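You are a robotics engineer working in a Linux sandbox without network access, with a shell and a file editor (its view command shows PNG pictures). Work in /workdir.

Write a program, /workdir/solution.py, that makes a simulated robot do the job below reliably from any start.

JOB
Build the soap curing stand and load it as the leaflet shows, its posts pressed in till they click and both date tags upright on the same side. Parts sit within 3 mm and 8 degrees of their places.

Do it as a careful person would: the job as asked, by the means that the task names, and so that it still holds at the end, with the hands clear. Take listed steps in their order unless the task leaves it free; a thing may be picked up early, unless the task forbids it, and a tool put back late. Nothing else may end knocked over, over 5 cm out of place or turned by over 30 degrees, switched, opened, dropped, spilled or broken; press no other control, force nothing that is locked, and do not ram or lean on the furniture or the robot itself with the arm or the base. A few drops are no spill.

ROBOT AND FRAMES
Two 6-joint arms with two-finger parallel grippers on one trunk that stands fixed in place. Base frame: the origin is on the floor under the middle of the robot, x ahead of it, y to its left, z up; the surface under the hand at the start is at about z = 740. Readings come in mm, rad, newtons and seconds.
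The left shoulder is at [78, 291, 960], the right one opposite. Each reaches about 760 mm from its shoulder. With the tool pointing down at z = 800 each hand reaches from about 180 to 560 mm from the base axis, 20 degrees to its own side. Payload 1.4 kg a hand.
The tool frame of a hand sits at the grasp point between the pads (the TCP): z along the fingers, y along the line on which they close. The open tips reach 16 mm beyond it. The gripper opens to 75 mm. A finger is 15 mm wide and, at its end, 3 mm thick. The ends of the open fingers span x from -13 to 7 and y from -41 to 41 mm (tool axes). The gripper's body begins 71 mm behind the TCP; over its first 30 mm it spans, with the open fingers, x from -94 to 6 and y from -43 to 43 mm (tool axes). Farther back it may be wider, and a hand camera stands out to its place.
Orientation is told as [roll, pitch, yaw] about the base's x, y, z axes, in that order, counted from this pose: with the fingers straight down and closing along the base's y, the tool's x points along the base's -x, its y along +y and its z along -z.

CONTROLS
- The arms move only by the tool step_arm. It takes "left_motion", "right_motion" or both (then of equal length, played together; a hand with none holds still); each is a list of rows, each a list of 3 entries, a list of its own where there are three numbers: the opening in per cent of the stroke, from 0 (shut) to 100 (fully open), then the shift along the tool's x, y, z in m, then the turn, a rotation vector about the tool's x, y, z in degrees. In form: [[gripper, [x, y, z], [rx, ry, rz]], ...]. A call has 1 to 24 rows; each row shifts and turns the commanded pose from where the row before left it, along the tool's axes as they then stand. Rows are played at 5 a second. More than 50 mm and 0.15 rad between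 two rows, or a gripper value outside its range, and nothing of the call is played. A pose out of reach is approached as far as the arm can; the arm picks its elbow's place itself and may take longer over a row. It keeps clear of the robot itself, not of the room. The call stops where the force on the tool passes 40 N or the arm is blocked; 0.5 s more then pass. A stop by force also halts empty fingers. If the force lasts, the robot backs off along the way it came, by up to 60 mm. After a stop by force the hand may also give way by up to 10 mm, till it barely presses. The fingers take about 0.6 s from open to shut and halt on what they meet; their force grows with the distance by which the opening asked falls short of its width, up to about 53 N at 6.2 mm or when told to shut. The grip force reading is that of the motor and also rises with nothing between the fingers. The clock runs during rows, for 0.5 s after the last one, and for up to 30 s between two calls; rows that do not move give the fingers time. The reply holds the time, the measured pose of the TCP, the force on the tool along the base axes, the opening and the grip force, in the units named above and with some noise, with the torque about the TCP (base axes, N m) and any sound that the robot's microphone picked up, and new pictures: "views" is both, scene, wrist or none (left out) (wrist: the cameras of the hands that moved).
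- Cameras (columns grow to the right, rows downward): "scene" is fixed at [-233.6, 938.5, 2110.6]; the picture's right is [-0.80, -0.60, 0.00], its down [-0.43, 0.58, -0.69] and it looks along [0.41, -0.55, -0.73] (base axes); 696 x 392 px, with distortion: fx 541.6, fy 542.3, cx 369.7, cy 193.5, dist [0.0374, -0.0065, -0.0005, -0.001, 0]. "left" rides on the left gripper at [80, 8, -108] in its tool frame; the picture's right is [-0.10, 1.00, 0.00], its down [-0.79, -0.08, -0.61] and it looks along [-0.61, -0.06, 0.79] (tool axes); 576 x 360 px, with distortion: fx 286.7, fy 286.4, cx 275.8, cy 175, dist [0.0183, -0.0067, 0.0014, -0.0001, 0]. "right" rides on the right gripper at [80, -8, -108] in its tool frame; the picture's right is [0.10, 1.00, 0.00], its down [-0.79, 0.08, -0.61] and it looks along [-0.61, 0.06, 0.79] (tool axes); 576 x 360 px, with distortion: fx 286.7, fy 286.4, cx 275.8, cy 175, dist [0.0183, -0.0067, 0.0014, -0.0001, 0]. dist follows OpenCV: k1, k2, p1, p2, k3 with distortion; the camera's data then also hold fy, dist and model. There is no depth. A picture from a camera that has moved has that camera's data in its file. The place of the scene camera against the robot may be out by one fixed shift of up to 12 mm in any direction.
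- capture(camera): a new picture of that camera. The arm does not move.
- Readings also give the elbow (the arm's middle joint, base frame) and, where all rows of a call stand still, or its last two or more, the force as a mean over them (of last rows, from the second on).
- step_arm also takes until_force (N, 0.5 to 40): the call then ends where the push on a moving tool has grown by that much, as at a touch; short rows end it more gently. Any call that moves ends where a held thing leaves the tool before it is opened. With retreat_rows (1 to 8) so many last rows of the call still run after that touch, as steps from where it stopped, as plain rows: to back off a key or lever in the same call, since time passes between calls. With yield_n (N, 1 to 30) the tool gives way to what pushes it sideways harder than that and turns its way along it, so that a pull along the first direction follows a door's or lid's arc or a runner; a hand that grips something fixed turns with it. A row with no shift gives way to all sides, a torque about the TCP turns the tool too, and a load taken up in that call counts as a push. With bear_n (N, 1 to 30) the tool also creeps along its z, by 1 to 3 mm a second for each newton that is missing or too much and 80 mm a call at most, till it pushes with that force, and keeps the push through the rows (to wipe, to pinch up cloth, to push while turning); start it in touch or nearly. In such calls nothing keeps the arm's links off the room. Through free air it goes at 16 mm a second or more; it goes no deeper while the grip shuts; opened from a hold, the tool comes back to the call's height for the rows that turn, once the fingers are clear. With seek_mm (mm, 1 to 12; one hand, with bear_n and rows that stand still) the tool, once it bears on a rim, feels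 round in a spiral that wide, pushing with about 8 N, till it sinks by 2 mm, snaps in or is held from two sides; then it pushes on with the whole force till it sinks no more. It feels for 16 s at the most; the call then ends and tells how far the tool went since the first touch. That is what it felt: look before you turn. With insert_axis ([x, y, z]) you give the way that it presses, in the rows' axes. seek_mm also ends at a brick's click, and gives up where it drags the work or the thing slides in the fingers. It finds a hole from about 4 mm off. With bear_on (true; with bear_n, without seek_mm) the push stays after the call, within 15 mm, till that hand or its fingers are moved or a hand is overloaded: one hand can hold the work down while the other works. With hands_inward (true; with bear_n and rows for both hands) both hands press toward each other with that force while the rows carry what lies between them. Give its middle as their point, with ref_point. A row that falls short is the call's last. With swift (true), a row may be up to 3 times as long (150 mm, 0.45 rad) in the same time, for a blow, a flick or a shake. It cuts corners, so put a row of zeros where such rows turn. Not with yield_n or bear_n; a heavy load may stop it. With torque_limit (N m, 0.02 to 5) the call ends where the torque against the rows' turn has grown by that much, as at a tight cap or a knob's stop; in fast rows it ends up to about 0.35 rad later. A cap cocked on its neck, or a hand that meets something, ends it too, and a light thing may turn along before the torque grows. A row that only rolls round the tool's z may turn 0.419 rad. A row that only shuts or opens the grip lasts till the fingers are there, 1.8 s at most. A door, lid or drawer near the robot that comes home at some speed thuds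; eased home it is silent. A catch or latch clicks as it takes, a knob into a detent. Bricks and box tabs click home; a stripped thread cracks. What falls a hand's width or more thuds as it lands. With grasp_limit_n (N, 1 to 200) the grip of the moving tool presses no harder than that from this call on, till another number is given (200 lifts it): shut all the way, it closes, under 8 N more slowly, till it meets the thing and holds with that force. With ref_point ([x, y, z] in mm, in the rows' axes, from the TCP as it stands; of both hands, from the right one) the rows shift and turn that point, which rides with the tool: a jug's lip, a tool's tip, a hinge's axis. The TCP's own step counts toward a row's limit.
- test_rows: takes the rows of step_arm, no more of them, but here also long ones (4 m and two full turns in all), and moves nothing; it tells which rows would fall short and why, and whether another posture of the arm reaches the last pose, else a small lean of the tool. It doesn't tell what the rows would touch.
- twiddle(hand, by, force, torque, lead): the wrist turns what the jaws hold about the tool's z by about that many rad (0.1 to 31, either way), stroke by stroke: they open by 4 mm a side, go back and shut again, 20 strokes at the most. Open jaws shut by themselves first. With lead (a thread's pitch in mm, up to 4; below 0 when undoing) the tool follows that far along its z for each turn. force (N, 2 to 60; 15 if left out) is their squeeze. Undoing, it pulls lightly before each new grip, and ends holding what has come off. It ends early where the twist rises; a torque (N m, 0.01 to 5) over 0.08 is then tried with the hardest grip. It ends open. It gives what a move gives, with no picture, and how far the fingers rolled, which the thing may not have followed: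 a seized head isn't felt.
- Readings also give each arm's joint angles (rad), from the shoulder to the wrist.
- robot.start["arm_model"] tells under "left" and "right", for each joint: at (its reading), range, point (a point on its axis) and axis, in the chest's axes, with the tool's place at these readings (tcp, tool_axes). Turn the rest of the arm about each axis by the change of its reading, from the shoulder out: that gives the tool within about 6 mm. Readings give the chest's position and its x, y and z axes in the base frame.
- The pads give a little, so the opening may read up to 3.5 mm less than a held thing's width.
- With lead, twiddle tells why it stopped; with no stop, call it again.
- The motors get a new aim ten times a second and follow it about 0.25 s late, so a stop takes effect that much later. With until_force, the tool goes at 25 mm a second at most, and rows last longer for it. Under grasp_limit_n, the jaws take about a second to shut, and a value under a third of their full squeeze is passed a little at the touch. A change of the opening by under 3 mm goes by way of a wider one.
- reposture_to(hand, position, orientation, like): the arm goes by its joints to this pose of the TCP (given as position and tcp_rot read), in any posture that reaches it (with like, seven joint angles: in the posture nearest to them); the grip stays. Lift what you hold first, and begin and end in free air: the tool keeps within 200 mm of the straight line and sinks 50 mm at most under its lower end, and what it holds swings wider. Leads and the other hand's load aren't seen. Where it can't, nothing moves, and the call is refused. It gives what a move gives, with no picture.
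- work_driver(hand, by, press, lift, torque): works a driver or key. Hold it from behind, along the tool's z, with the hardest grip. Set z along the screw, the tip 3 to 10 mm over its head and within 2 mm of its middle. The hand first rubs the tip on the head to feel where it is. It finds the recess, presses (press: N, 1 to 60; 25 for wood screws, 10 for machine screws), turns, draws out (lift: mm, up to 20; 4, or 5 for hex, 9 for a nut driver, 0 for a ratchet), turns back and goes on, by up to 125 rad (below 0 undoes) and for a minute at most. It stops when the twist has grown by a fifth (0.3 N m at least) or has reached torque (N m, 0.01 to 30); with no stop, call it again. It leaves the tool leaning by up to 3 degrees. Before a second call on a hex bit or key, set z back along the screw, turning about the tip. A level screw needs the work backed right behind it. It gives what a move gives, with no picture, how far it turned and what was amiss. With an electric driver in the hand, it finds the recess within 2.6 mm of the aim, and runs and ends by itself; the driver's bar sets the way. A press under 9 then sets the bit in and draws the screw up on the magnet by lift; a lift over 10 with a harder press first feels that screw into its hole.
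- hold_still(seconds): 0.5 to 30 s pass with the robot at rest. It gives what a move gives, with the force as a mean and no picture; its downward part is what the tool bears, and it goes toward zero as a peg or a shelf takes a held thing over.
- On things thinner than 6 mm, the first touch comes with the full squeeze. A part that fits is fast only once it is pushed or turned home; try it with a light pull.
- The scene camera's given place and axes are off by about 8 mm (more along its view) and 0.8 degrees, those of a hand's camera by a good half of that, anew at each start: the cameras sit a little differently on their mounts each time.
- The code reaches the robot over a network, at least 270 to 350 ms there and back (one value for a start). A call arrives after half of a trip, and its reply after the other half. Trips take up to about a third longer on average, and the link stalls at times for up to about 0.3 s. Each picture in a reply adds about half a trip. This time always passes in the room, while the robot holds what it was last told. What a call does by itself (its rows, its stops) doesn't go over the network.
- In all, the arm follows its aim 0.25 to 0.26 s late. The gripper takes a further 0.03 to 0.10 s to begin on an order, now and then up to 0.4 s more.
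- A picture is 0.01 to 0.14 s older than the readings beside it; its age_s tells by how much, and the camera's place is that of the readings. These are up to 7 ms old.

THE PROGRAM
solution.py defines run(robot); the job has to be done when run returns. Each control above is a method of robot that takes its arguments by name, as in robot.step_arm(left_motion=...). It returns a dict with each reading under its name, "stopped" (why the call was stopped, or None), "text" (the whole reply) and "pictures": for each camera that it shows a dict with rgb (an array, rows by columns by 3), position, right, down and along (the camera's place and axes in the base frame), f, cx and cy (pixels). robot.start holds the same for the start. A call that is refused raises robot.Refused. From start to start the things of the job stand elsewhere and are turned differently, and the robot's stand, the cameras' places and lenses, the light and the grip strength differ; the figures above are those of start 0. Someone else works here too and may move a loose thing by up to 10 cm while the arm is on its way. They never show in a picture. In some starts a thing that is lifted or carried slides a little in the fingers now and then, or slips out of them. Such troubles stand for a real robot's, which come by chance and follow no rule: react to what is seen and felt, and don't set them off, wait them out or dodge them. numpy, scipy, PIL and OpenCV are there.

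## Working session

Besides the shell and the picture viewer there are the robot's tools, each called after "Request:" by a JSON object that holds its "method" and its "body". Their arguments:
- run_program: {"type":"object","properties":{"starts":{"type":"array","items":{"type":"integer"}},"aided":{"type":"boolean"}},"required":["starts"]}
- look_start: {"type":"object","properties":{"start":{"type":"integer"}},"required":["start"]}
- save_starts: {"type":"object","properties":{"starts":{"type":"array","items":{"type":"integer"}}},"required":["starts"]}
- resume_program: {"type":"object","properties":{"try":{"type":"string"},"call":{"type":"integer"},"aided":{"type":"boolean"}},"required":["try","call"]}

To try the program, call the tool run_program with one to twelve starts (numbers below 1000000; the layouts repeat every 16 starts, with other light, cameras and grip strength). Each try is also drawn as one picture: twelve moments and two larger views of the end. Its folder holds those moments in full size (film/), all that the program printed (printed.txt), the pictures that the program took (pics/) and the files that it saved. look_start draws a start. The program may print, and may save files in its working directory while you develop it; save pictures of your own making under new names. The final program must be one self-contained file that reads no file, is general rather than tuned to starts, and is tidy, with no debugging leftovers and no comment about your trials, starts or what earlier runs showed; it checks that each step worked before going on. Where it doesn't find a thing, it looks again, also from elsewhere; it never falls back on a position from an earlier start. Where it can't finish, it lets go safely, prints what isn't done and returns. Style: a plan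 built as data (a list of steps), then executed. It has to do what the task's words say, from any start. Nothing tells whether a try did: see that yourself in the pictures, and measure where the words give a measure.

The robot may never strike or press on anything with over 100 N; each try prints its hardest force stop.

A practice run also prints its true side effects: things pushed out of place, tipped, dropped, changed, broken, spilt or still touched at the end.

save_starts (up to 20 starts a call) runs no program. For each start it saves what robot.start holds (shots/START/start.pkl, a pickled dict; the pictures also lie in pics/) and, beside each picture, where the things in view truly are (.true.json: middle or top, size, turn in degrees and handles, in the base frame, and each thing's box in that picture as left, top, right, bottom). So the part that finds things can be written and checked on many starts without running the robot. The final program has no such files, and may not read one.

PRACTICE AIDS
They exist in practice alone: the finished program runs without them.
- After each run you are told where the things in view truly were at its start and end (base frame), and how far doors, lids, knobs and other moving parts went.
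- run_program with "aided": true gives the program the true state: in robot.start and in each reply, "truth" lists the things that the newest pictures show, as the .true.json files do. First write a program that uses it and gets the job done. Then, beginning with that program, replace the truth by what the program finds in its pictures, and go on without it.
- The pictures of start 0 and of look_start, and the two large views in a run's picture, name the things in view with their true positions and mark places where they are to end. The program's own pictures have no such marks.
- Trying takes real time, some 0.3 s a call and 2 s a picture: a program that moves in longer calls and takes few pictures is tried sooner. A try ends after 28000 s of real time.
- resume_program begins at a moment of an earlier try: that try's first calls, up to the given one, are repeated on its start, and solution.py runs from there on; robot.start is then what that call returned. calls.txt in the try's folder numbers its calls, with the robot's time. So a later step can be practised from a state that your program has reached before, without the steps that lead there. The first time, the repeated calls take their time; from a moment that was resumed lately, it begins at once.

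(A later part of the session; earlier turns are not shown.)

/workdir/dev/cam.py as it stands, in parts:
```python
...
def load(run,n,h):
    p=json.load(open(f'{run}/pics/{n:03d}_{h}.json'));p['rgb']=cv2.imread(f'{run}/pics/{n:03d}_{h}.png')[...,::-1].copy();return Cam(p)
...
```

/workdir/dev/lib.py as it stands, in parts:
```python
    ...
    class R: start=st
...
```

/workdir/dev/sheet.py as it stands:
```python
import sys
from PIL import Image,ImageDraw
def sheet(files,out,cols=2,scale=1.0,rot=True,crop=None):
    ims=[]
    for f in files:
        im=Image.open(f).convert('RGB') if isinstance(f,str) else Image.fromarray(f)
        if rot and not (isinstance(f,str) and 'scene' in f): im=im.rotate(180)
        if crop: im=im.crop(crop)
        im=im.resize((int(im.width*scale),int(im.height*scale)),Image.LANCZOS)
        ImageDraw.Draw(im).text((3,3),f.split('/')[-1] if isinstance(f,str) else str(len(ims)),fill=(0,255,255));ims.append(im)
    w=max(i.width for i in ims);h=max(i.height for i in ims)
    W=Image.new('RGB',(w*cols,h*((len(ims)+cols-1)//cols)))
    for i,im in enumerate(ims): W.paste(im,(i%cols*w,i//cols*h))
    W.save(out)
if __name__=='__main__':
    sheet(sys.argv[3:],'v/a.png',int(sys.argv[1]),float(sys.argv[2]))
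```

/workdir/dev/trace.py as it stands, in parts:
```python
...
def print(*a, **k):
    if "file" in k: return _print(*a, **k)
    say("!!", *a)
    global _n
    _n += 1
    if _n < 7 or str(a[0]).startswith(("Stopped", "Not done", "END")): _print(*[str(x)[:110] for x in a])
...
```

```bash
cd /workdir && ls runs/038_start220/pics | tail -4; cat runs/038_start220/pics/$(ls runs/038_start220/pics | grep json | tail -1) | head -c 900; echo; cat dev/lib.py | head -60; cat > dev/cams.py <<'EOF'
import sys, json, glob, numpy as np
d=sys.argv[1]; lo=int(sys.argv[2]); hi=int(sys.argv[3]) if len(sys.argv)>3 else 9999
for f in sorted(glob.glob(d+'/pics/*.json')):
    n=int(f.split('/')[-1][:3])
    if lo<=n<=hi and 'true' not in f:
        j=json.load(open(f)); p=np.array(j['position']); R=np.array([j['right'],j['down'],j['along']]).T
        side=8 if 'left' in f else -8
        Rc=np.array([[-0.10 if side>0 else 0.10,1,0],[-0.79,-0.08 if side>0 else 0.08,-0.61],[-0.61,-0.06 if side>0 else 0.06,0.79]]).T
        Rt=R@Rc.T; t=p-Rt@np.array([80,side,-108])
        print(n,f.split('_')[-1][0],np.round(t).astype(int),np.round(Rt[:,2],2),np.round(Rt[:,1],2), j.get('time_s',''))
EOF
python dev/cams.py runs/038_start220 0 | tail -60
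```

```text
618_right.json
618_right.png
621_right.json
621_right.png
{"position": [509.4, -537.0, 836.2], "right": [0.6888, 0.7243, -0.0287], "down": [0.0352, 0.006, 0.9993], "along": [0.724, -0.6895, -0.0214], "f": 286.7, "cx": 275.8, "cy": 175.0, "fy": 286.4, "dist": [0.0183, -0.0067, 0.0014, -0.0001, 0], "model": "radial", "age_s": 0.026}
import sys,pickle,glob,time,os;sys.path.insert(0,'/workdir/dev')
exec(compile(''.join(open(f).read() for f in sorted(glob.glob('/workdir/src/*.py'))),'/workdir/v/built.py','exec'))
open('/workdir/v/built.py','w').write(''.join(open(f).read() for f in sorted(glob.glob('/workdir/src/*.py'))))
np.set_printoptions(precision=2,suppress=True,linewidth=190)
from sheet import sheet
def arms_of(st):
    class R: start=st
    return {h:Arm(R,h,k) for h,k in (('left',1),('right',-1))}
def overlay(p,things,k=2,im=None,others=()):
    if im is None: im=cv2.resize(p.rgb,None,fx=k,fy=k,interpolation=cv2.INTER_CUBIC)
    for t in things:
        pts=visible_edges(p,t,t.pose,others)[0]
        for u in p.project(pts): cv2.circle(im,tuple(int(v) for v in np.round((u+.5)*k-.5)),1 if k>2 else 0,(0,255,255),-1)
    return im
def handline(p,im,k=2):
    m=cv2.resize(p.hand,None,fx=k,fy=k);cs,_=cv2.findContours(m,cv2.RETR_LIST,cv2.CHAIN_APPROX_NONE);cv2.drawContours(im,cs,-1,(255,0,255),1);return im
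def unpack(r):
    r['pictures']={h:{**p,'rgb':cv2.imdecode(p['rgb'],1)} for h,p in r['pictures'].items()};return r
def readlog(d):
    f=open(d+'/log.pkl','rb');st=unpack(pickle.load(f));L=[]
    while True:
        try: n,k,r=pickle.load(f)
        except Exception: return st,L
        L.append((n,k,unpack(r)))
def survey_of(s):
    d='/workdir/runs/007_start%d'%s;st,L=readlog(d);A=arms_of(st);E,T=pickle.load(open(d+'/cal.pkl','rb'))
    A['right'].error,A['left'].error=E;P=[]
    for n,k,r in L:
        if n=='capture': P.append(Picture(r['pictures'][k['camera']],A[k['camera']]))
        else:
            for a in A.values(): a.note(r)
    return A,P,[Thing('base','brown',T[0]),Thing('deck','wood',T[1])],st
sys.path.insert(0,'/workdir')
def truth_things(s):
    from tr import things
    os.chdir('/workdir');out=[]
    for t in things(s%16):
        n=t['name'].split()
        if n[-1]=='soap':
            M=level(t['centre'],t['yaw']-90)
            if t['tilt']==90: M=M@turn(X,90)
            x=Thing('soap',n[1],M);x.tilt=t['tilt'];out.append(x)
        if n[-1]=='tag': x=Thing('tag',n[0],level(t['centre'],0));x.tilt=0;out.append(x)
    b=[x for x in out if x.colour=='orange'][0].position+(188,260,0)
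    for y in (229,281,333,385): x=Thing('post','wood',level((b[0]-188,b[1]+y,802),0));x.tilt=0;out.append(x)
    return out,b
def detail(p,t,pose=None,others=(),k=5,size=300):
    pose=t.pose if pose is None else pose
    pts,nr,kd=visible_edges(p,t,pose,others);c=p.project(pose[:3,3]);o=c-size/2/k
    im=cv2.warpAffine(p.rgb,np.array([[k,0,-o[0]*k],[0,k,-o[1]*k]],float),(size,size),flags=cv2.INTER_CUBIC)
    if len(pts):
        ac=unit((nr@p.pose[:3,:3])[:,:2]);px=p.project(pts);off,cl=match_edges(p,t,px,ac,kd,2)
        for u,a,f,w in zip(px,ac,off,cl):
            g=w*np.exp(-.5*(f/.6)**2);cv2.circle(im,tuple(np.round((u-o)*k).astype(int).tolist()),1,(0,255,255) if g>.5 else (255,0,0) if w<.5 else (255,255,0),-1)
    return im
class Run:
    def __init__(s,d):
        s.d=d='/workdir/runs/'+d;f=open(d+'/log.pkl','rb');s.st=unpack(pickle.load(f));s.L=[None];s.S=[]
        while True:
            try: s.L.append(pickle.load(f))
371 r [ 359 -617  835] [ 0.5  -0.14 -0.85] [0.3  0.96 0.02] 
376 r [580 -91 918] [ 0.5   0.02 -0.86] [0.03 1.   0.04] 
378 r [582 -98 907] [ 0.51  0.02 -0.86] [0.04 1.   0.04] 
384 r [585 -97 891] [ 0.51  0.02 -0.85] [0.04 1.   0.05] 
387 r [577 -96 924] [ 0.52  0.03 -0.85] [0.03 1.   0.05] 
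390 r [443 106 843] [ 0.32  0.4  -0.86] [-0.74  0.68  0.04] 
395 r [ 581 -252  923] [ 0.5   0.02 -0.86] [0.03 1.   0.05] 
403 r [ 583 -250  899] [ 0.52  0.02 -0.85] [0.03 1.   0.04] 
405 r [ 583 -251  894] [ 0.52  0.02 -0.85] [0.03 1.   0.04] 
409 r [ 575 -251  928] [ 0.52  0.02 -0.85] [0.02 1.   0.04] 
412 l [549 363 832] [ 0.39 -0.68 -0.62] [ 0.87  0.5  -0.01] 
417 l [572 -58 928] [ 0.82 -0.   -0.57] [-0.03  1.   -0.05] 
424 l [574 -56 908] [ 0.83  0.   -0.56] [-0.05  1.   -0.07] 
427 l [574 -57 903] [ 0.82  0.   -0.56] [-0.05  1.   -0.07] 
430 l [561 -59 933] [ 0.83 -0.   -0.55] [-0.04  1.   -0.07] 
435 r [535  56 855] [ 0.13  0.61 -0.78] [-0.97  0.25  0.03] 
441 r [ 570 -137  929] [ 0.61  0.02 -0.79] [0.03 1.   0.05] 
448 r [ 575 -138  900] [ 0.63  0.02 -0.77] [0.02 1.   0.05] 
451 r [ 564 -137  928] [ 0.64  0.02 -0.77] [0.02 1.   0.04] 
454 r [ 584 -612  839] [ 0.34 -0.57 -0.74] [0.89 0.46 0.06] 
465 r [ 499 -568  945] [ 0.31 -0.16 -0.93] [0.56 0.83 0.04] 
467 r [ 541 -486  908] [ 0.14 -0.53 -0.83] [0.98 0.21 0.03] 
469 r [ 440 -611  913] [ 0.59 -0.01 -0.81] [0.06 1.   0.03] 
471 r [ 575 -641  823] [ 0.79 -0.14 -0.59] [0.19 0.99 0.03] 
477 r [ 576 -538  916] [ 0.3  -0.48 -0.82] [0.89 0.46 0.05] 
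479 r [ 467 -601  962] [ 0.56 -0.15 -0.82] [0.31 0.95 0.04] 
481 r [ 548 -557  916] [ 0.43 -0.4  -0.81] [0.74 0.68 0.06] 
484 r [ 608 -632  831] [ 0.55 -0.55 -0.62] [0.74 0.68 0.05] 
494 r [ 543 -518  910] [ 0.29 -0.48 -0.82] [0.89 0.47 0.05] 
496 r [ 480 -594  915] [ 0.56 -0.15 -0.81] [0.31 0.95 0.05] 
498 r [ 499 -562  913] [ 0.51 -0.28 -0.81] [0.53 0.85 0.04] 
500 r [ 608 -633  836] [ 0.56 -0.54 -0.62] [0.73 0.69 0.06] 
511 r [ 546 -515  913] [ 0.3  -0.48 -0.82] [0.89 0.47 0.05] 
513 r [ 481 -590  911] [ 0.56 -0.15 -0.81] [0.31 0.95 0.04] 
515 r [ 522 -535  917] [ 0.43 -0.39 -0.81] [0.73 0.69 0.05] 
517 r [ 605 -631  830] [ 0.55 -0.55 -0.62] [0.73 0.69 0.05] 
528 r [ 547 -517  913] [ 0.3  -0.48 -0.82] [0.89 0.47 0.06] 
530 r [ 480 -593  913] [ 0.55 -0.15 -0.82] [0.32 0.95 0.05] 
532 r [ 518 -538  914] [ 0.42 -0.39 -0.81] [0.73 0.69 0.05] 
535 r [ 607 -634  835] [ 0.56 -0.55 -0.62] [0.74 0.68 0.06] 
546 r [ 544 -517  909] [ 0.29 -0.48 -0.82] [0.89 0.47 0.05] 
548 r [ 480 -594  918] [ 0.56 -0.15 -0.81] [0.32 0.95 0.04] 
550 r [ 518 -537  913] [ 0.43 -0.39 -0.81] [0.73 0.69 0.05] 
552 r [ 608 -632  835] [ 0.56 -0.54 -0.62] [0.73 0.69 0.06] 
565 r [ 546 -521  914] [ 0.3  -0.48 -0.82] [0.89 0.46 0.05] 
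567 r [ 479 -592  913] [ 0.56 -0.15 -0.81] [0.32 0.95 0.04] 
569 r [ 520 -536  915] [ 0.42 -0.4  -0.81] [0.73 0.68 0.05] 
571 r [ 607 -633  832] [ 0.55 -0.54 -0.63] [0.73 0.69 0.06] 
581 r [ 545 -518  911] [ 0.29 -0.48 -0.82] [0.89 0.46 0.05] 
583 r [ 479 -592  913] [ 0.56 -0.15 -0.81] [0.32 0.95 0.05] 
585 r [ 520 -538  917] [ 0.43 -0.4  -0.81] [0.74 0.68 0.05] 
587 r [ 609 -632  830] [ 0.55 -0.55 -0.63] [0.73 0.68 0.05] 
598 r [ 498 -564  913] [ 0.51 -0.28 -0.81] [0.54 0.84 0.05] 
600 r [ 545 -516  916] [ 0.3  -0.48 -0.82] [0.89 0.47 0.05] 
602 r [ 481 -595  911] [ 0.55 -0.15 -0.82] [0.32 0.95 0.04] 
604 r [ 610 -632  834] [ 0.56 -0.54 -0.62] [0.72 0.7  0.05] 
614 r [ 548 -513  912] [ 0.3  -0.48 -0.82] [0.89 0.47 0.05] 
616 r [ 481 -592  915] [ 0.56 -0.15 -0.81] [0.31 0.95 0.04] 
618 r [ 520 -535  916] [ 0.43 -0.39 -0.81] [0.73 0.69 0.05] 
621 r [ 607 -630  831] [ 0.55 -0.55 -0.63] [0.74 0.68 0.05] 
```

```bash
cd /workdir && cat dev/sheet.py | head -20; cat > dev/mont.py <<'EOF'
import sys,glob,cv2,numpy as np
d=sys.argv[1]; out=sys.argv[2]; cols=int(sys.argv[3]); ims=[]
for n in sys.argv[4:]:
    f=glob.glob('%s/pics/%03d_*.png'%(d,int(n)))[0]; im=cv2.imread(f); cv2.putText(im,n,(5,25),0,0.9,(0,255,255),2); ims.append(im)
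while len(ims)%cols: ims.append(ims[0]*0)
cv2.imwrite(out,np.vstack([np.hstack(ims[i:i+cols]) for i in range(0,len(ims),cols)]))
EOF
python dev/mont.py runs/038_start220 v/m1.png 3 454 465 469 471 477 484 494 500 511 517 604 621; python dev/cams.py runs/038_start214 0 | awk '$1>430' | head -90
```

```text
import sys
from PIL import Image,ImageDraw
def sheet(files,out,cols=2,scale=1.0,rot=True,crop=None):
    ims=[]
    for f in files:
        im=Image.open(f).convert('RGB') if isinstance(f,str) else Image.fromarray(f)
        if rot and not (isinstance(f,str) and 'scene' in f): im=im.rotate(180)
        if crop: im=im.crop(crop)
        im=im.resize((int(im.width*scale),int(im.height*scale)),Image.LANCZOS)
        ImageDraw.Draw(im).text((3,3),f.split('/')[-1] if isinstance(f,str) else str(len(ims)),fill=(0,255,255));ims.append(im)
    w=max(i.width for i in ims);h=max(i.height for i in ims)
    W=Image.new('RGB',(w*cols,h*((len(ims)+cols-1)//cols)))
    for i,im in enumerate(ims): W.paste(im,(i%cols*w,i//cols*h))
    W.save(out)
if __name__=='__main__':
    sheet(sys.argv[3:],'v/a.png',int(sys.argv[1]),float(sys.argv[2]))
432 r [258  75 964] [ 0.34 -0.03 -0.94] [0.13 1.   0.02] 
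434 r [296 -16 965] [ 0.24  0.28 -0.93] [-0.79  0.63 -0.01] 
436 r [392 -30 966] [-0.09  0.35 -0.93] [-0.93 -0.37 -0.05] 
438 r [211 134 978] [ 0.33  0.13 -0.93] [-0.33  0.95  0.02] 
441 r [317  60 978] [ 0.01  0.37 -0.93] [-1.   -0.04 -0.03] 
445 l [ 305  135 1001] [ 0.11  0.13 -0.98] [ 0.87 -0.49  0.03] 
449 r [349  59 846] [ 0.27 -0.01 -0.96] [0.11 1.   0.02] 
451 r [317  54 957] [ 0.11  0.03 -0.99] [-0.12  1.    0.02] 
454 r [362  19 956] [ 0.    0.11 -0.99] [-1.   -0.12 -0.01] 
457 r [235 113 913] [ 0.52 -0.22 -0.83] [0.39 0.92 0.01] 
460 r [316  38 971] [ 0.11  0.05 -0.99] [-0.37  0.93  0.01] 
462 r [365 -41 953] [-0.02  0.36 -0.93] [-1.   -0.12 -0.02] 
464 r [210  79 923] [ 0.57 -0.07 -0.82] [0.14 1.   0.01] 
466 r [235 198 927] [ 0.49  0.33 -0.8 ] [-0.56  0.83  0.01] 
468 r [325 137 924] [ 0.14  0.58 -0.8 ] [-0.99  0.19 -0.03] 
471 l [354 251 976] [ 0.05  0.16 -0.98] [ 1.   -0.11  0.03] 
473 l [524 121 960] [ 0.23 -0.28 -0.93] [0.85 0.53 0.05] 
475 l [480  36 961] [ 0.37  0.   -0.93] [-0.05  1.   -0.02] 
477 l [449 108 927] [ 0.55 -0.25 -0.79] [0.45 0.9  0.02] 
479 l [352 -85 960] [ 0.05 -0.37 -0.93] [1.   0.02 0.04] 
482 l [ 270 -136  960] [ 0.32 -0.19 -0.92] [ 0.5   0.87 -0.01] 
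486 r [ 356 -150  972] [-0.01 -0.14 -0.99] [-1.    0.09 -0.  ] 
489 l [486 295 959] [ 0.36 -0.11 -0.92] [0.33 0.95 0.02] 
491 l [502 202 959] [ 0.3   0.22 -0.93] [-0.64  0.77 -0.02] 
493 l [510 395 925] [ 0.28 -0.49 -0.82] [0.9  0.44 0.04] 
495 l [472 -17 985] [ 0.34 -0.5  -0.79] [0.86 0.52 0.04] 
498 r [ 487 -196  959] [ 0.36  0.1  -0.92] [-0.28  0.97 -0.  ] 
500 r [ 539 -310  923] [ 0.2   0.55 -0.81] [-0.97  0.26 -0.06] 
504 r [ 350 -410  973] [ 0.08  0.17 -0.98] [ 0.97 -0.25  0.04] 
506 r [ 265 -367  956] [ 0.35 -0.11 -0.93] [ 0.27  0.97 -0.01] 
508 r [ 305 -477  954] [ 0.21  0.27 -0.94] [-0.87  0.51 -0.04] 
510 r [ 499 -450  954] [ 0.31  0.2  -0.93] [-0.61  0.8  -0.03] 
512 r [ 521 -316  954] [ 0.22 -0.27 -0.93] [0.8  0.61 0.01] 
514 r [ 437 -370  926] [ 0.59 -0.11 -0.8 ] [ 0.16  0.99 -0.02] 
516 r [ 366 -577  974] [ 0.01 -0.1  -0.99] [ 0.98 -0.24  0.04] 
518 r [ 262 -591  952] [ 0.34 -0.12 -0.93] [ 0.27  0.97 -0.03] 
520 r [ 286 -494  927] [ 0.3  -0.51 -0.8 ] [ 0.86  0.52 -0.  ] 
522 r [ 495 -571  960] [ 0.34 -0.2  -0.92] [ 0.5   0.87 -0.01] 
524 r [ 538 -475  921] [ 0.16 -0.55 -0.82] [ 0.96  0.28 -0.  ] 
526 r [ 431 -616  925] [ 0.6  -0.04 -0.8 ] [ 0.    1.   -0.04] 
529 r [255  74 961] [ 0.35 -0.03 -0.93] [0.13 1.   0.01] 
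531 r [317 -31 965] [ 0.17  0.33 -0.93] [-0.92  0.41 -0.02] 
533 r [393 -31 968] [-0.09  0.35 -0.93] [-0.93 -0.38 -0.05] 
535 r [211 134 978] [ 0.33  0.13 -0.93] [-0.32  0.95  0.02] 
537 r [318  62 977] [ 0.01  0.37 -0.93] [-1.   -0.04 -0.03] 
541 l [ 303  137 1000] [ 0.11  0.13 -0.98] [ 0.87 -0.5   0.03] 
545 r [346  61 847] [ 0.27 -0.02 -0.96] [0.11 1.   0.01] 
550 r [ 484 -252  921] [ 0.29  0.01 -0.96] [-0.03  1.   -0.  ] 
559 r [ 484 -250  894] [ 0.25  0.01 -0.97] [-0.05  1.    0.  ] 
562 r [ 481 -250  924] [ 0.25  0.01 -0.97] [-0.05  1.    0.  ] 
564 r [ 485 -620  847] [ 0.31 -0.33 -0.89] [0.82 0.57 0.07] 
569 r [ 478 -295  919] [ 0.52 -0.01 -0.85] [-0.02  1.   -0.02] 
576 r [ 482 -292  891] [ 0.52  0.01 -0.85] [-0.05  1.   -0.02] 
579 r [ 476 -292  924] [ 0.53  0.01 -0.85] [-0.05  1.   -0.02] 
581 r [ 534 -576  855] [ 0.5   0.39 -0.77] [-0.62  0.79  0.  ] 
588 r [ 465 -206  930] [ 0.72  0.01 -0.69] [-0.03  1.   -0.02] 
595 r [ 468 -207  902] [ 0.73  0.   -0.68] [-0.02  1.   -0.01] 
598 r [ 457 -207  934] [ 0.74  0.02 -0.67] [-0.03  1.   -0.01] 
601 l [620 154 838] [ 0.61 -0.14 -0.78] [0.27 0.97 0.04] 
603 l [624 151 811] [ 0.61 -0.15 -0.78] [0.28 0.97 0.03] 
610 l [487 -48 925] [ 0.04 -0.61 -0.79] [ 1.   -0.01  0.06] 
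615 l [486 -54 893] [ 0.02 -0.63 -0.77] [ 1.   -0.02  0.05] 
618 l [487 -41 923] [ 0.03 -0.63 -0.77] [ 1.   -0.02  0.05] 
621 l [542  86 830] [ 0.61  0.05 -0.79] [-0.11  1.   -0.02] 
624 l [552  93 800] [ 0.62  0.08 -0.78] [-0.13  1.   -0.01] 
633 l [405  98 824] [ 0.02 -0.78 -0.63] [-1.    0.01 -0.05] 
638 l [406 114 828] [ 0.02 -0.78 -0.62] [-1.    0.01 -0.05] 
642 r [393  90 849] [ 0.28  0.04 -0.96] [-0.06  1.    0.03] 
644 r [323  84 939] [ 0.35  0.04 -0.94] [-0.08  1.    0.01] 
646 r [369   9 942] [ 0.18  0.32 -0.93] [-0.91  0.44 -0.02] 
648 r [439   5 943] [-0.07  0.35 -0.93] [-0.94 -0.34 -0.05] 
651 r [316  38 972] [ 0.09  0.06 -0.99] [-0.39  0.93  0.02] 
653 r [364 -43 952] [-0.01  0.35 -0.93] [-1.   -0.11 -0.03] 
655 r [211  80 924] [ 0.56 -0.07 -0.82] [0.14 0.99 0.01] 
658 r [ 403  -71 1041] [ 0.36  0.11 -0.93] [-0.29  0.96  0.  ] 
660 r [ 454 -176 1015] [ 0.16  0.56 -0.81] [-0.98  0.22 -0.04] 
662 r [ 358  -13 1012] [ 0.57 -0.12 -0.81] [0.21 0.98 0.01] 
664 r [436  79 927] [ 0.58 -0.09 -0.81] [0.17 0.99 0.01] 
666 r [422 -54 977] [ 0.49  0.34 -0.8 ] [-0.59  0.81 -0.01] 
668 r [ 543 -135  979] [ 0.14  0.57 -0.81] [-0.99  0.16 -0.06] 
670 r [ 485 -195  953] [ 0.35  0.11 -0.93] [-0.29  0.96  0.  ] 
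672 r [ 496 -121  957] [ 0.32 -0.16 -0.93] [0.49 0.88 0.02] 
674 r [ 529 -254  955] [ 0.21  0.29 -0.93] [-0.87  0.49 -0.04] 
677 r [390  87 849] [ 0.27  0.06 -0.96] [-0.03  1.    0.06] 
679 r [318  84 940] [ 0.35  0.04 -0.93] [-0.09  1.    0.02] 
682 r [434   5 942] [-0.08  0.35 -0.93] [-0.94 -0.34 -0.05] 
684 r [347 -26 915] [ 0.26  0.53 -0.8 ] [-0.91  0.42 -0.02] 
686 r [316  39 974] [ 0.1   0.07 -0.99] [-0.37  0.93  0.03] 
688 r [363 -43 952] [-0.01  0.35 -0.93] [-1.   -0.11 -0.02] 
691 r [211  78 923] [ 0.56 -0.07 -0.82] [0.14 1.   0.01] 
```

View /workdir/v/m1.png

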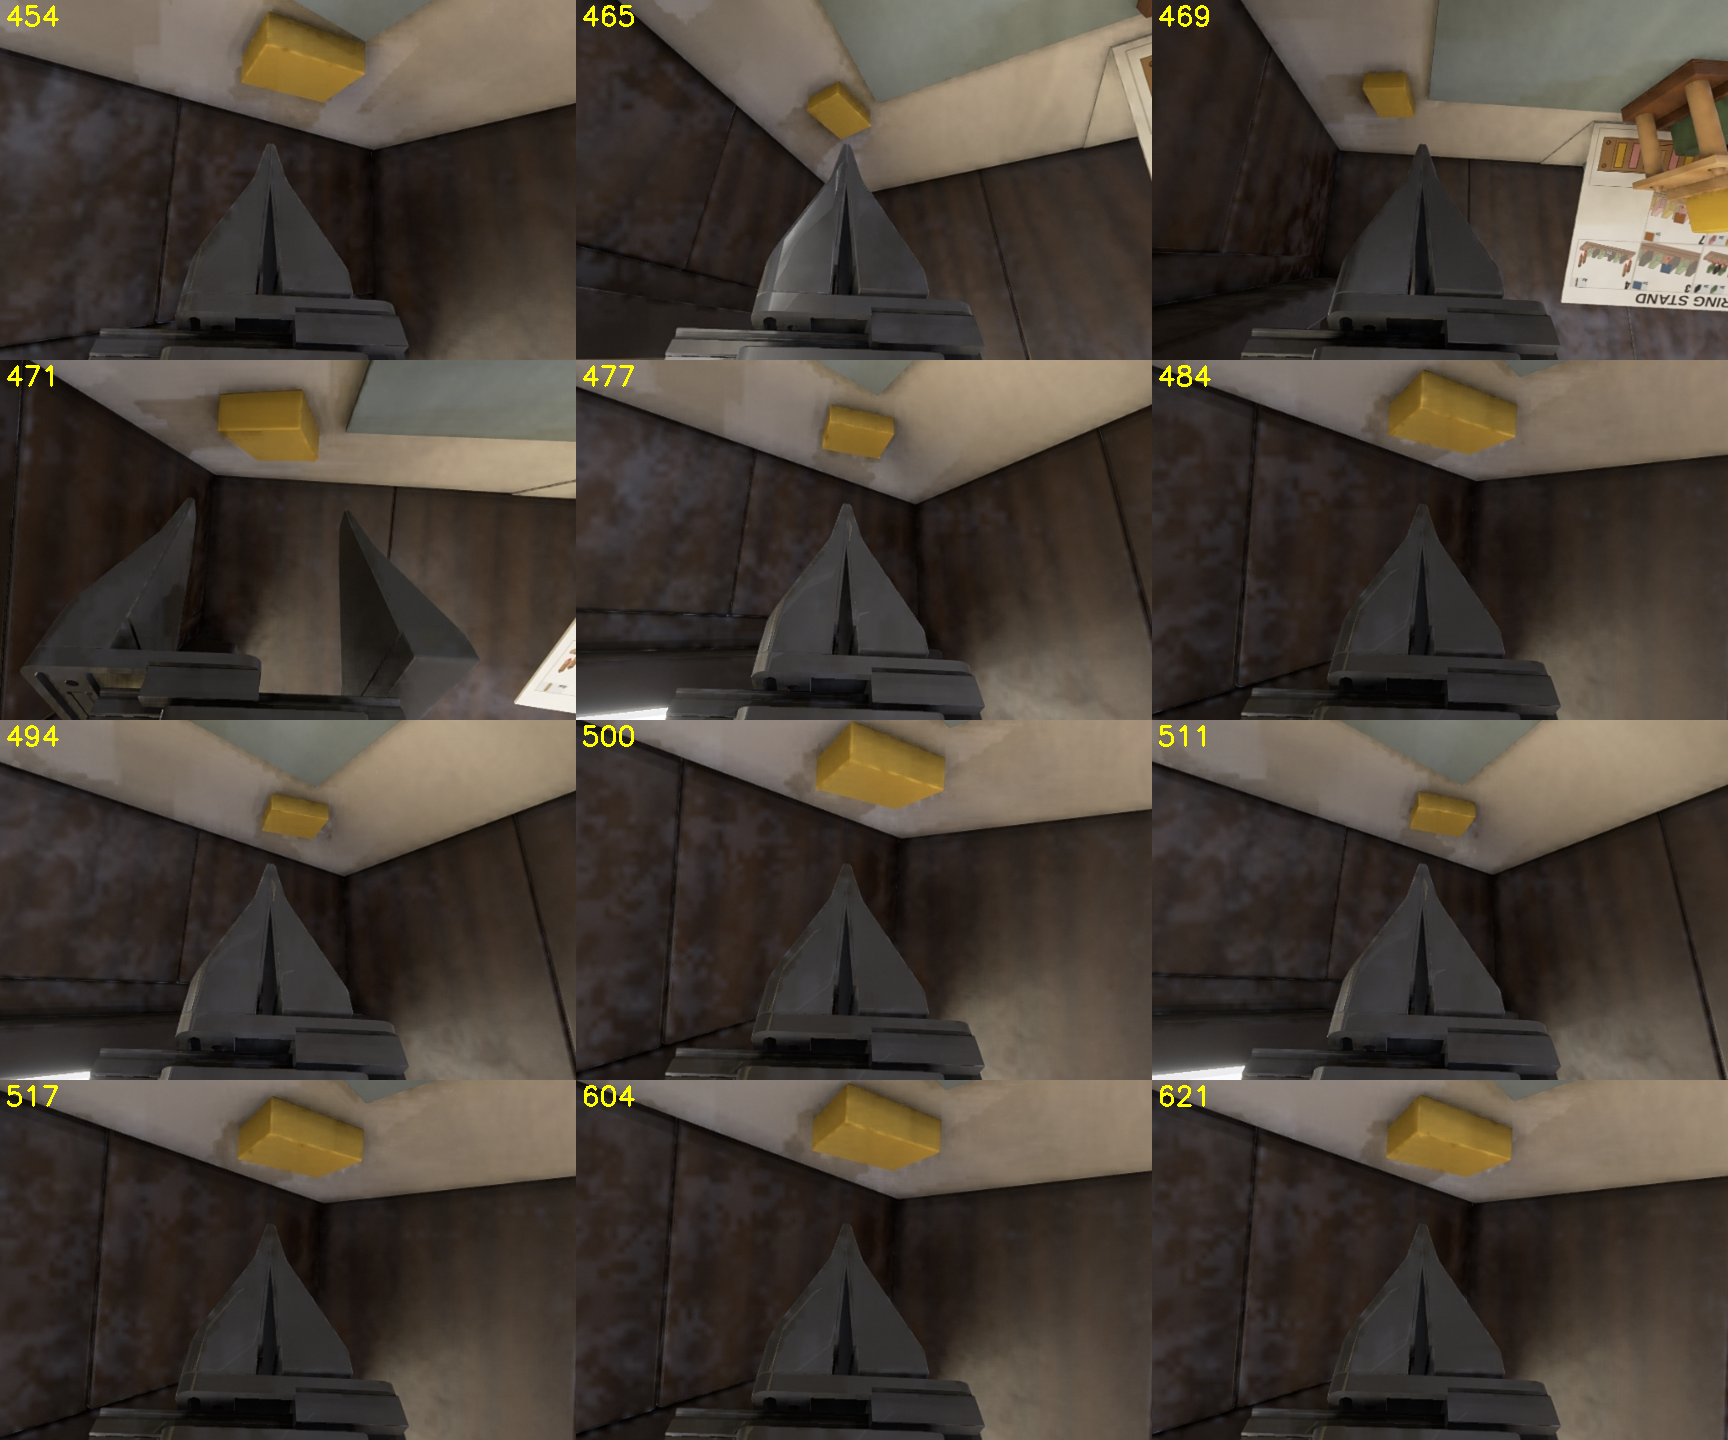

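```bash
cd /workdir && python dev/cams.py runs/038_start214 692 860 | cut -c1-70; python dev/cams.py runs/038_start214 380 431 | cut -c1-70; sed -n 60,100p dev/lib.py; cat dev/t42.py; grep -l "no free way" runs/03*/printed.txt runs/02*/printed.txt
```

```text
693 r [437  79 928] [ 0.58 -0.09 -0.81] [0.17 0.99 0.02] 
695 r [ 496 -120  976] [ 0.27  0.53 -0.81] [-0.92  0.41 -0.04] 
698 l [519 124 954] [ 0.22 -0.28 -0.93] [0.84 0.55 0.03] 
702 r [396  90 847] [ 0.27  0.05 -0.96] [-0.02  1.    0.05] 
708 r [ 482 -134  922] [ 0.28  0.01 -0.96] [-0.03  1.    0.  ] 
712 r [ 479 -135  922] [ 0.3   0.03 -0.95] [-0.04  1.    0.02] 
714 r [ 481 -134  918] [ 0.31  0.03 -0.95] [-0.04  1.    0.02] 
716 r [ 484 -134  915] [ 0.32  0.03 -0.94] [-0.04  1.    0.02] 
720 r [ 474 -134  948] [ 0.3   0.03 -0.95] [-0.04  1.    0.02] 
722 r [ 411 -101 1040] [ 0.33 -0.12 -0.93] [0.37 0.93 0.02] 
725 r [ 423 -182 1035] [ 0.3   0.21 -0.93] [-0.61  0.79 -0.02] 
727 r [ 406 -172 1036] [ 0.37  0.04 -0.93] [-0.09  1.    0.01] 
729 r [ 450 -244 1037] [ 0.2   0.3  -0.93] [-0.9   0.45 -0.04] 
731 r [ 426 -236 1033] [ 0.27 -0.21 -0.94] [0.66 0.76 0.02] 
733 r [ 408 -316 1037] [ 0.36  0.09 -0.93] [-0.3   0.96 -0.02] 
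735 r [ 292 -414  843] [ 0.11 -0.29 -0.95] [1.   0.03 0.11] 
743 r [ 287 -446  960] [ 0.11  0.13 -0.98] [ 0.89 -0.46  0.04] 
746 r [ 278 -472  957] [ 0.07  0.08 -0.99] [-0.88  0.48 -0.02] 
748 r [ 235 -376  942] [ 0.28 -0.24 -0.93] [0.67 0.75 0.  ] 
750 r [ 349 -411  975] [ 0.08  0.15 -0.98] [ 0.97 -0.27  0.04] 
752 r [ 266 -365  956] [ 0.35 -0.1  -0.93] [0.28 0.97 0.  ] 
754 r [ 306 -477  954] [ 0.21  0.27 -0.94] [-0.87  0.51 -0.05] 
756 r [ 420 -230 1042] [ 0.27 -0.22 -0.94] [0.66 0.76 0.02] 
758 r [ 425 -359 1041] [ 0.27  0.24 -0.93] [-0.74  0.68 -0.04] 
760 r [ 357 -297 1017] [ 0.6   0.03 -0.8 ] [-0.06  1.   -0.01] 
763 r [ 409 -128 1043] [ 0.33 -0.14 -0.93] [0.45 0.9  0.02] 
765 r [ 446 -250 1040] [ 0.19  0.31 -0.93] [-0.9   0.45 -0.03] 
767 r [ 363 -208 1017] [ 0.57  0.18 -0.8 ] [-0.33  0.95 -0.02] 
769 r [ 501 -451  957] [ 0.32  0.19 -0.93] [-0.59  0.81 -0.04] 
771 r [ 519 -315  954] [ 0.23 -0.27 -0.93] [0.8  0.61 0.02] 
773 r [ 437 -369  926] [ 0.59 -0.1  -0.8 ] [ 0.15  0.99 -0.01] 
775 r [ 487 -195  958] [ 0.37  0.1  -0.92] [-0.28  0.97 -0.01] 
777 r [ 494 -120  954] [ 0.32 -0.16 -0.93] [0.48 0.88 0.01] 
779 r [ 527 -255  954] [ 0.21  0.29 -0.93] [-0.87  0.5  -0.04] 
781 r [ 359 -186  974] [-0.04  0.18 -0.98] [0.9  0.44 0.04] 
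783 r [ 301 -248  954] [ 0.23  0.28 -0.93] [-0.82  0.58 -0.03] 
785 r [ 394 -256  954] [-0.11  0.32 -0.94] [-0.91 -0.43 -0.04] 
787 r [ 408 -126 1042] [ 0.32 -0.14 -0.93] [0.43 0.91 0.02] 
789 r [ 413 -218 1041] [ 0.32  0.18 -0.93] [-0.55  0.84 -0.02] 
791 r [ 459 -301 1014] [ 0.16  0.56 -0.81] [-0.98  0.2  -0.06] 
795 r [ 494 -565  956] [ 0.33 -0.18 -0.93] [0.48 0.88 0.  ] 
797 r [ 542 -479  921] [ 0.16 -0.56 -0.81] [0.97 0.27 0.  ] 
799 r [ 432 -617  926] [ 0.6  -0.04 -0.8 ] [ 0.    1.   -0.04] 
801 r [ 364 -577  972] [ 0.01 -0.1  -0.99] [ 0.97 -0.24  0.04] 
803 r [ 262 -592  955] [ 0.34 -0.11 -0.93] [ 0.26  0.97 -0.02] 
805 r [ 287 -492  925] [ 0.3  -0.51 -0.8 ] [0.86 0.51 0.  ] 
808 r [436  76 922] [ 0.57 -0.09 -0.81] [0.16 0.99 0.  ] 
810 r [ 495 -119  978] [ 0.28  0.53 -0.8 ] [-0.91  0.41 -0.04] 
813 l [524 125 960] [ 0.23 -0.29 -0.93] [0.84 0.56 0.03] 
815 l [344  31 976] [ 0.14  0.1  -0.98] [ 0.75 -0.67  0.04] 
818 l [325  13 975] [ 0.09  0.06 -0.99] [-0.74  0.68 -0.03] 
820 l [284 104 956] [ 0.29 -0.23 -0.93] [0.66 0.76 0.01] 
823 l [497 318 959] [ 0.33 -0.18 -0.92] [0.57 0.83 0.04] 
825 l [503 204 959] [ 0.3   0.22 -0.93] [-0.64  0.77 -0.02] 
827 l [434 275 927] [ 0.6  -0.02 -0.8 ] [0.06 1.   0.02] 
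829 l [354 249 975] [ 0.06  0.17 -0.98] [ 1.   -0.12  0.04] 
831 l [279 325 955] [ 0.3  -0.19 -0.93] [0.62 0.79 0.04] 
833 l [269 227 955] [ 0.35  0.13 -0.93] [-0.39  0.93 -0.01] 
836 r [ 402 -245 1063] [ 0.32 -0.15 -0.93] [0.46 0.89 0.01] 
838 r [ 405 -345 1067] [ 0.32  0.17 -0.93] [-0.54  0.85 -0.03] 
840 r [ 342 -296 1037] [ 0.59  0.02 -0.8 ] [-0.06  1.   -0.01] 
842 r [ 393 -149 1065] [ 0.37 -0.05 -0.93] [0.19 0.99 0.02] 
844 r [ 422 -242 1065] [ 0.26  0.25 -0.93] [-0.75  0.67 -0.03] 
846 r [ 348 -212 1037] [ 0.57  0.19 -0.8 ] [-0.33  0.95 -0.01] 
848 r [ 394 -148 1067] [ 0.36 -0.05 -0.93] [0.2  0.99 0.02] 
850 r [ 421 -242 1064] [ 0.26  0.25 -0.93] [-0.75  0.67 -0.03] 
852 r [ 350 -212 1038] [ 0.57  0.18 -0.8 ] [-0.33  0.95 -0.02] 
854 r [ 435 -273  997] [ 0.13 -0.01 -0.99] [0.18 0.99 0.02] 
856 r [ 428 -376  976] [ 0.18  0.3  -0.93] [-0.9   0.44 -0.03] 
858 r [ 442 -182  978] [ 0.13 -0.31 -0.94] [0.94 0.34 0.02] 
380 l [450 106 928] [ 0.55 -0.25 -0.8 ] [0.44 0.9  0.02] 
382 l [351 -85 960] [ 0.05 -0.37 -0.93] [1.   0.02 0.05] 
384 l [ 269 -134  961] [ 0.32 -0.19 -0.93] [ 0.49  0.88 -0.01] 
389 r [ 355 -152  971] [-0.01 -0.14 -0.99] [-1.    0.09 -0.  ] 
392 l [482 293 961] [ 0.36 -0.1  -0.92] [0.34 0.95 0.03] 
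394 l [504 203 957] [ 0.3   0.22 -0.93] [-0.64  0.77 -0.02] 
396 l [511 395 927] [ 0.28 -0.49 -0.82] [0.9  0.44 0.04] 
398 l [472 -16 982] [ 0.34 -0.5  -0.79] [0.86 0.52 0.03] 
402 r [ 487 -194  956] [ 0.36  0.1  -0.92] [-0.28  0.97 -0.01] 
404 r [ 540 -311  924] [ 0.19  0.55 -0.81] [-0.97  0.25 -0.05] 
407 r [ 348 -409  973] [ 0.08  0.17 -0.98] [ 0.97 -0.26  0.04] 
409 r [ 266 -365  955] [ 0.35 -0.11 -0.93] [ 0.28  0.97 -0.01] 
411 r [ 306 -479  954] [ 0.21  0.27 -0.94] [-0.87  0.51 -0.05] 
413 r [ 499 -448  953] [ 0.31  0.2  -0.93] [-0.61  0.8  -0.03] 
415 r [ 521 -317  954] [ 0.22 -0.27 -0.93] [0.8  0.61 0.01] 
417 r [ 437 -369  926] [ 0.59 -0.11 -0.8 ] [ 0.16  0.99 -0.02] 
419 r [ 365 -578  974] [ 0.01 -0.1  -0.99] [ 0.98 -0.24  0.04] 
422 r [ 261 -591  953] [ 0.34 -0.12 -0.93] [ 0.26  0.97 -0.02] 
424 r [ 287 -493  926] [ 0.3  -0.52 -0.8 ] [ 0.86  0.52 -0.  ] 
426 r [ 494 -572  959] [ 0.33 -0.2  -0.92] [ 0.5   0.87 -0.  ] 
428 r [ 537 -476  920] [ 0.16 -0.55 -0.82] [ 0.96  0.28 -0.  ] 
430 r [ 433 -616  929] [ 0.6  -0.04 -0.8 ] [-0.    1.   -0.05] 
            try: s.L.append(pickle.load(f))
            except Exception: break
        f=open(d+'/state.pkl','rb')
        while True:
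            try: s.S.append(pickle.load(f))
            except Exception: break
        s.A=arms_of(s.st);s.A['right'].error,s.A['left'].error=s.S[-1][2]
        if not os.environ.get('NOWB'):
            x=[y for y in s.S if y[1]=='survey'][0];tab=s.snap(x[0],'survey')[2];P=[s.pic(n) for n in range(1,x[0]+1) if s.L[n][0]=='capture']
            for a in s.A.values(): a.white_balance=tab.white_balance([p for p in P if p.arm is a])
    def pic(s,n):
        k=s.L[n][1];a=s.A[k['camera']]
        for m in range(n-1,0,-1):
            if s.L[m][0]=='step_arm': a.note(s.L[m][2]);break
        p=s.L[n][2]['pictures'][k['camera']];return Picture({**p,'rgb':cv2.imdecode(p['rgb'],1)},a)
    def snap(s,n,tag=''):
        c=[x for x in s.S if x[0]<=n and x[1].startswith(tag)];x=[y for y in c if y[0]==c[-1][0]][0]
        T=[]
        for k,c,M,seat in x[3]: T.append(Thing(k,c,M));T[-1].seat=seat and Seat(*seat)
        tab=Table.__new__(Table);tab.__dict__.update(x[5] or {});return T,dict(x[4]),tab
    def truth(s,n): return s.L[n][2].get('truth')
def grid(ims,cols,name='v/a.png'):
    h=max(i.shape[0] for i in ims);w=max(i.shape[1] for i in ims);ims=[np.pad(i,((0,h-i.shape[0]),(0,w-i.shape[1]),(0,0))) for i in ims]
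    ims+=[ims[0]*0]*(-len(ims)%cols);cv2.imwrite('/workdir/'+name,np.vstack([np.hstack(ims[k:k+cols]) for k in range(0,len(ims),cols)])[...,::-1])
def label(im,t): cv2.putText(im,str(t),(4,16),0,.55,(255,255,0),2);return im
import os;os.environ['NOWB']='1'
from p1 import *
import re,sys
tot=np.zeros(4);PL=[]
def risk(arm,way,tab):
    P=arm.chain.forward(way.rows)[:,:3,3];e=P[:,0]-tab.origin[0]+257
    return np.exp(-(np.maximum(e,0)/(25+0.3*(P[:,2]-770).clip(0)))**1.3).sum(),P,e
for run in sys.argv[1:]:
    R=Run(run);T=open(R.d+'/log.txt').read().split('\n');last=0;moves=[]
    for l in T:
        m=re.match(r'   #(\d+)',l)
        if m: last=int(m[1])
        if l.startswith('MOVE'): moves.append((last,l))
    for (n,l),(n2,_) in zip(moves,moves[1:]+[(len(R.L)-1,'')]):
        g=[i for i in range(n+1,n2) if 'grasp_limit_n' in R.L[i][1]]
        if not g: continue
        c=[i for i in range(g[0]+2,n2) if R.L[i][0]=='capture']
        ld=[x for x in R.S if x[1]=='load' and c and x[0]>=c[0] and x[0]<n2]
        if not ld: continue
        J=job_at(R,n,'move');sc=J.scene;arm=[a for a in sc.arms if a.name in l][0]
        pos=np.array(re.search(r'\[(.*?)\]',l)[1].split(),float)
        thing=min(sc.things,key=lambda t:norm(t.position-pos))
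        e=ld[0][0]-1
        arm.note(R.L[e][2]);goal=arm.joints;arm.note(R.L[g[0]+1][2]);arm.opening=0;arm.load=thing;arm.hold=dict(ld[0][4])[arm.name]
        r=Router(arm,goal,sc.obstacles(thing),22);t0=time.time()
        try: a=r.lowest()
        except Trouble: print('no way');continue
        b=r.careful(a,sc.table);dt=time.time()-t0
        ra,Pa,ea=risk(arm,a,sc.table);rb,Pb,eb=risk(arm,b,sc.table);tot+=(ra,rb,a.cramp,b.cramp)
        PL.append((Pa,Pb,sc.table.origin,ra,rb,thing.name))
        if os.environ.get('V'): print(thing.name.ljust(14),arm.name[0],'rows %d>%d risk %.1f>%.1f lack %.1f>%.1f cramp %d>%d top %d>%d  %.1fs'%(len(a.rows),len(b.rows),ra,rb,a.lack,b.lack,a.cramp,b.cramp,Pa[:,2].max(),Pb[:,2].max(),dt))
    print(run,tot)
PL.sort(key=lambda p:-p[3]);ims=[]
for Pa,Pb,o,ra,rb,name in PL[:16]:
    im=np.full((300,330,3),255,np.uint8)
    top=lambda P:np.c_[165-(P[:,1]-o[1])/3.2,60-(P[:,0]-o[0])/3.2].astype(np.int32)
    side=lambda P:np.c_[165-(P[:,1]-o[1])/3.2,295-(P[:,2]-740)/2.6].astype(np.int32)
    cv2.line(im,(0,140),(330,140),(0,0,0));cv2.rectangle(im,(110,45),(220,75),(150,100,0));cv2.rectangle(im,(110,232),(220,295),(150,100,0))
    for P,c in ((Pa,(255,0,0)),(Pb,(0,150,0))):
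        for f in (top,side):
            cv2.polylines(im,[f(P)],False,c)
            for u in f(P): cv2.circle(im,tuple(u.tolist()),2,c,-1)
    cv2.putText(im,'%s %.1f>%.1f'%(name,ra,rb),(4,16),0,.5,(0,0,0),1);ims.append(im)
grid(ims,4)
runs/038_start218/printed.txt
runs/038_start220/printed.txt
runs/021_start33/printed.txt
runs/029_start82/printed.txt
```

```bash
cd /workdir && python dev/mont.py runs/038_start214 v/m1.png 3 449 451 454 545 642 644 677 679 684
```

```text
(no output)
```

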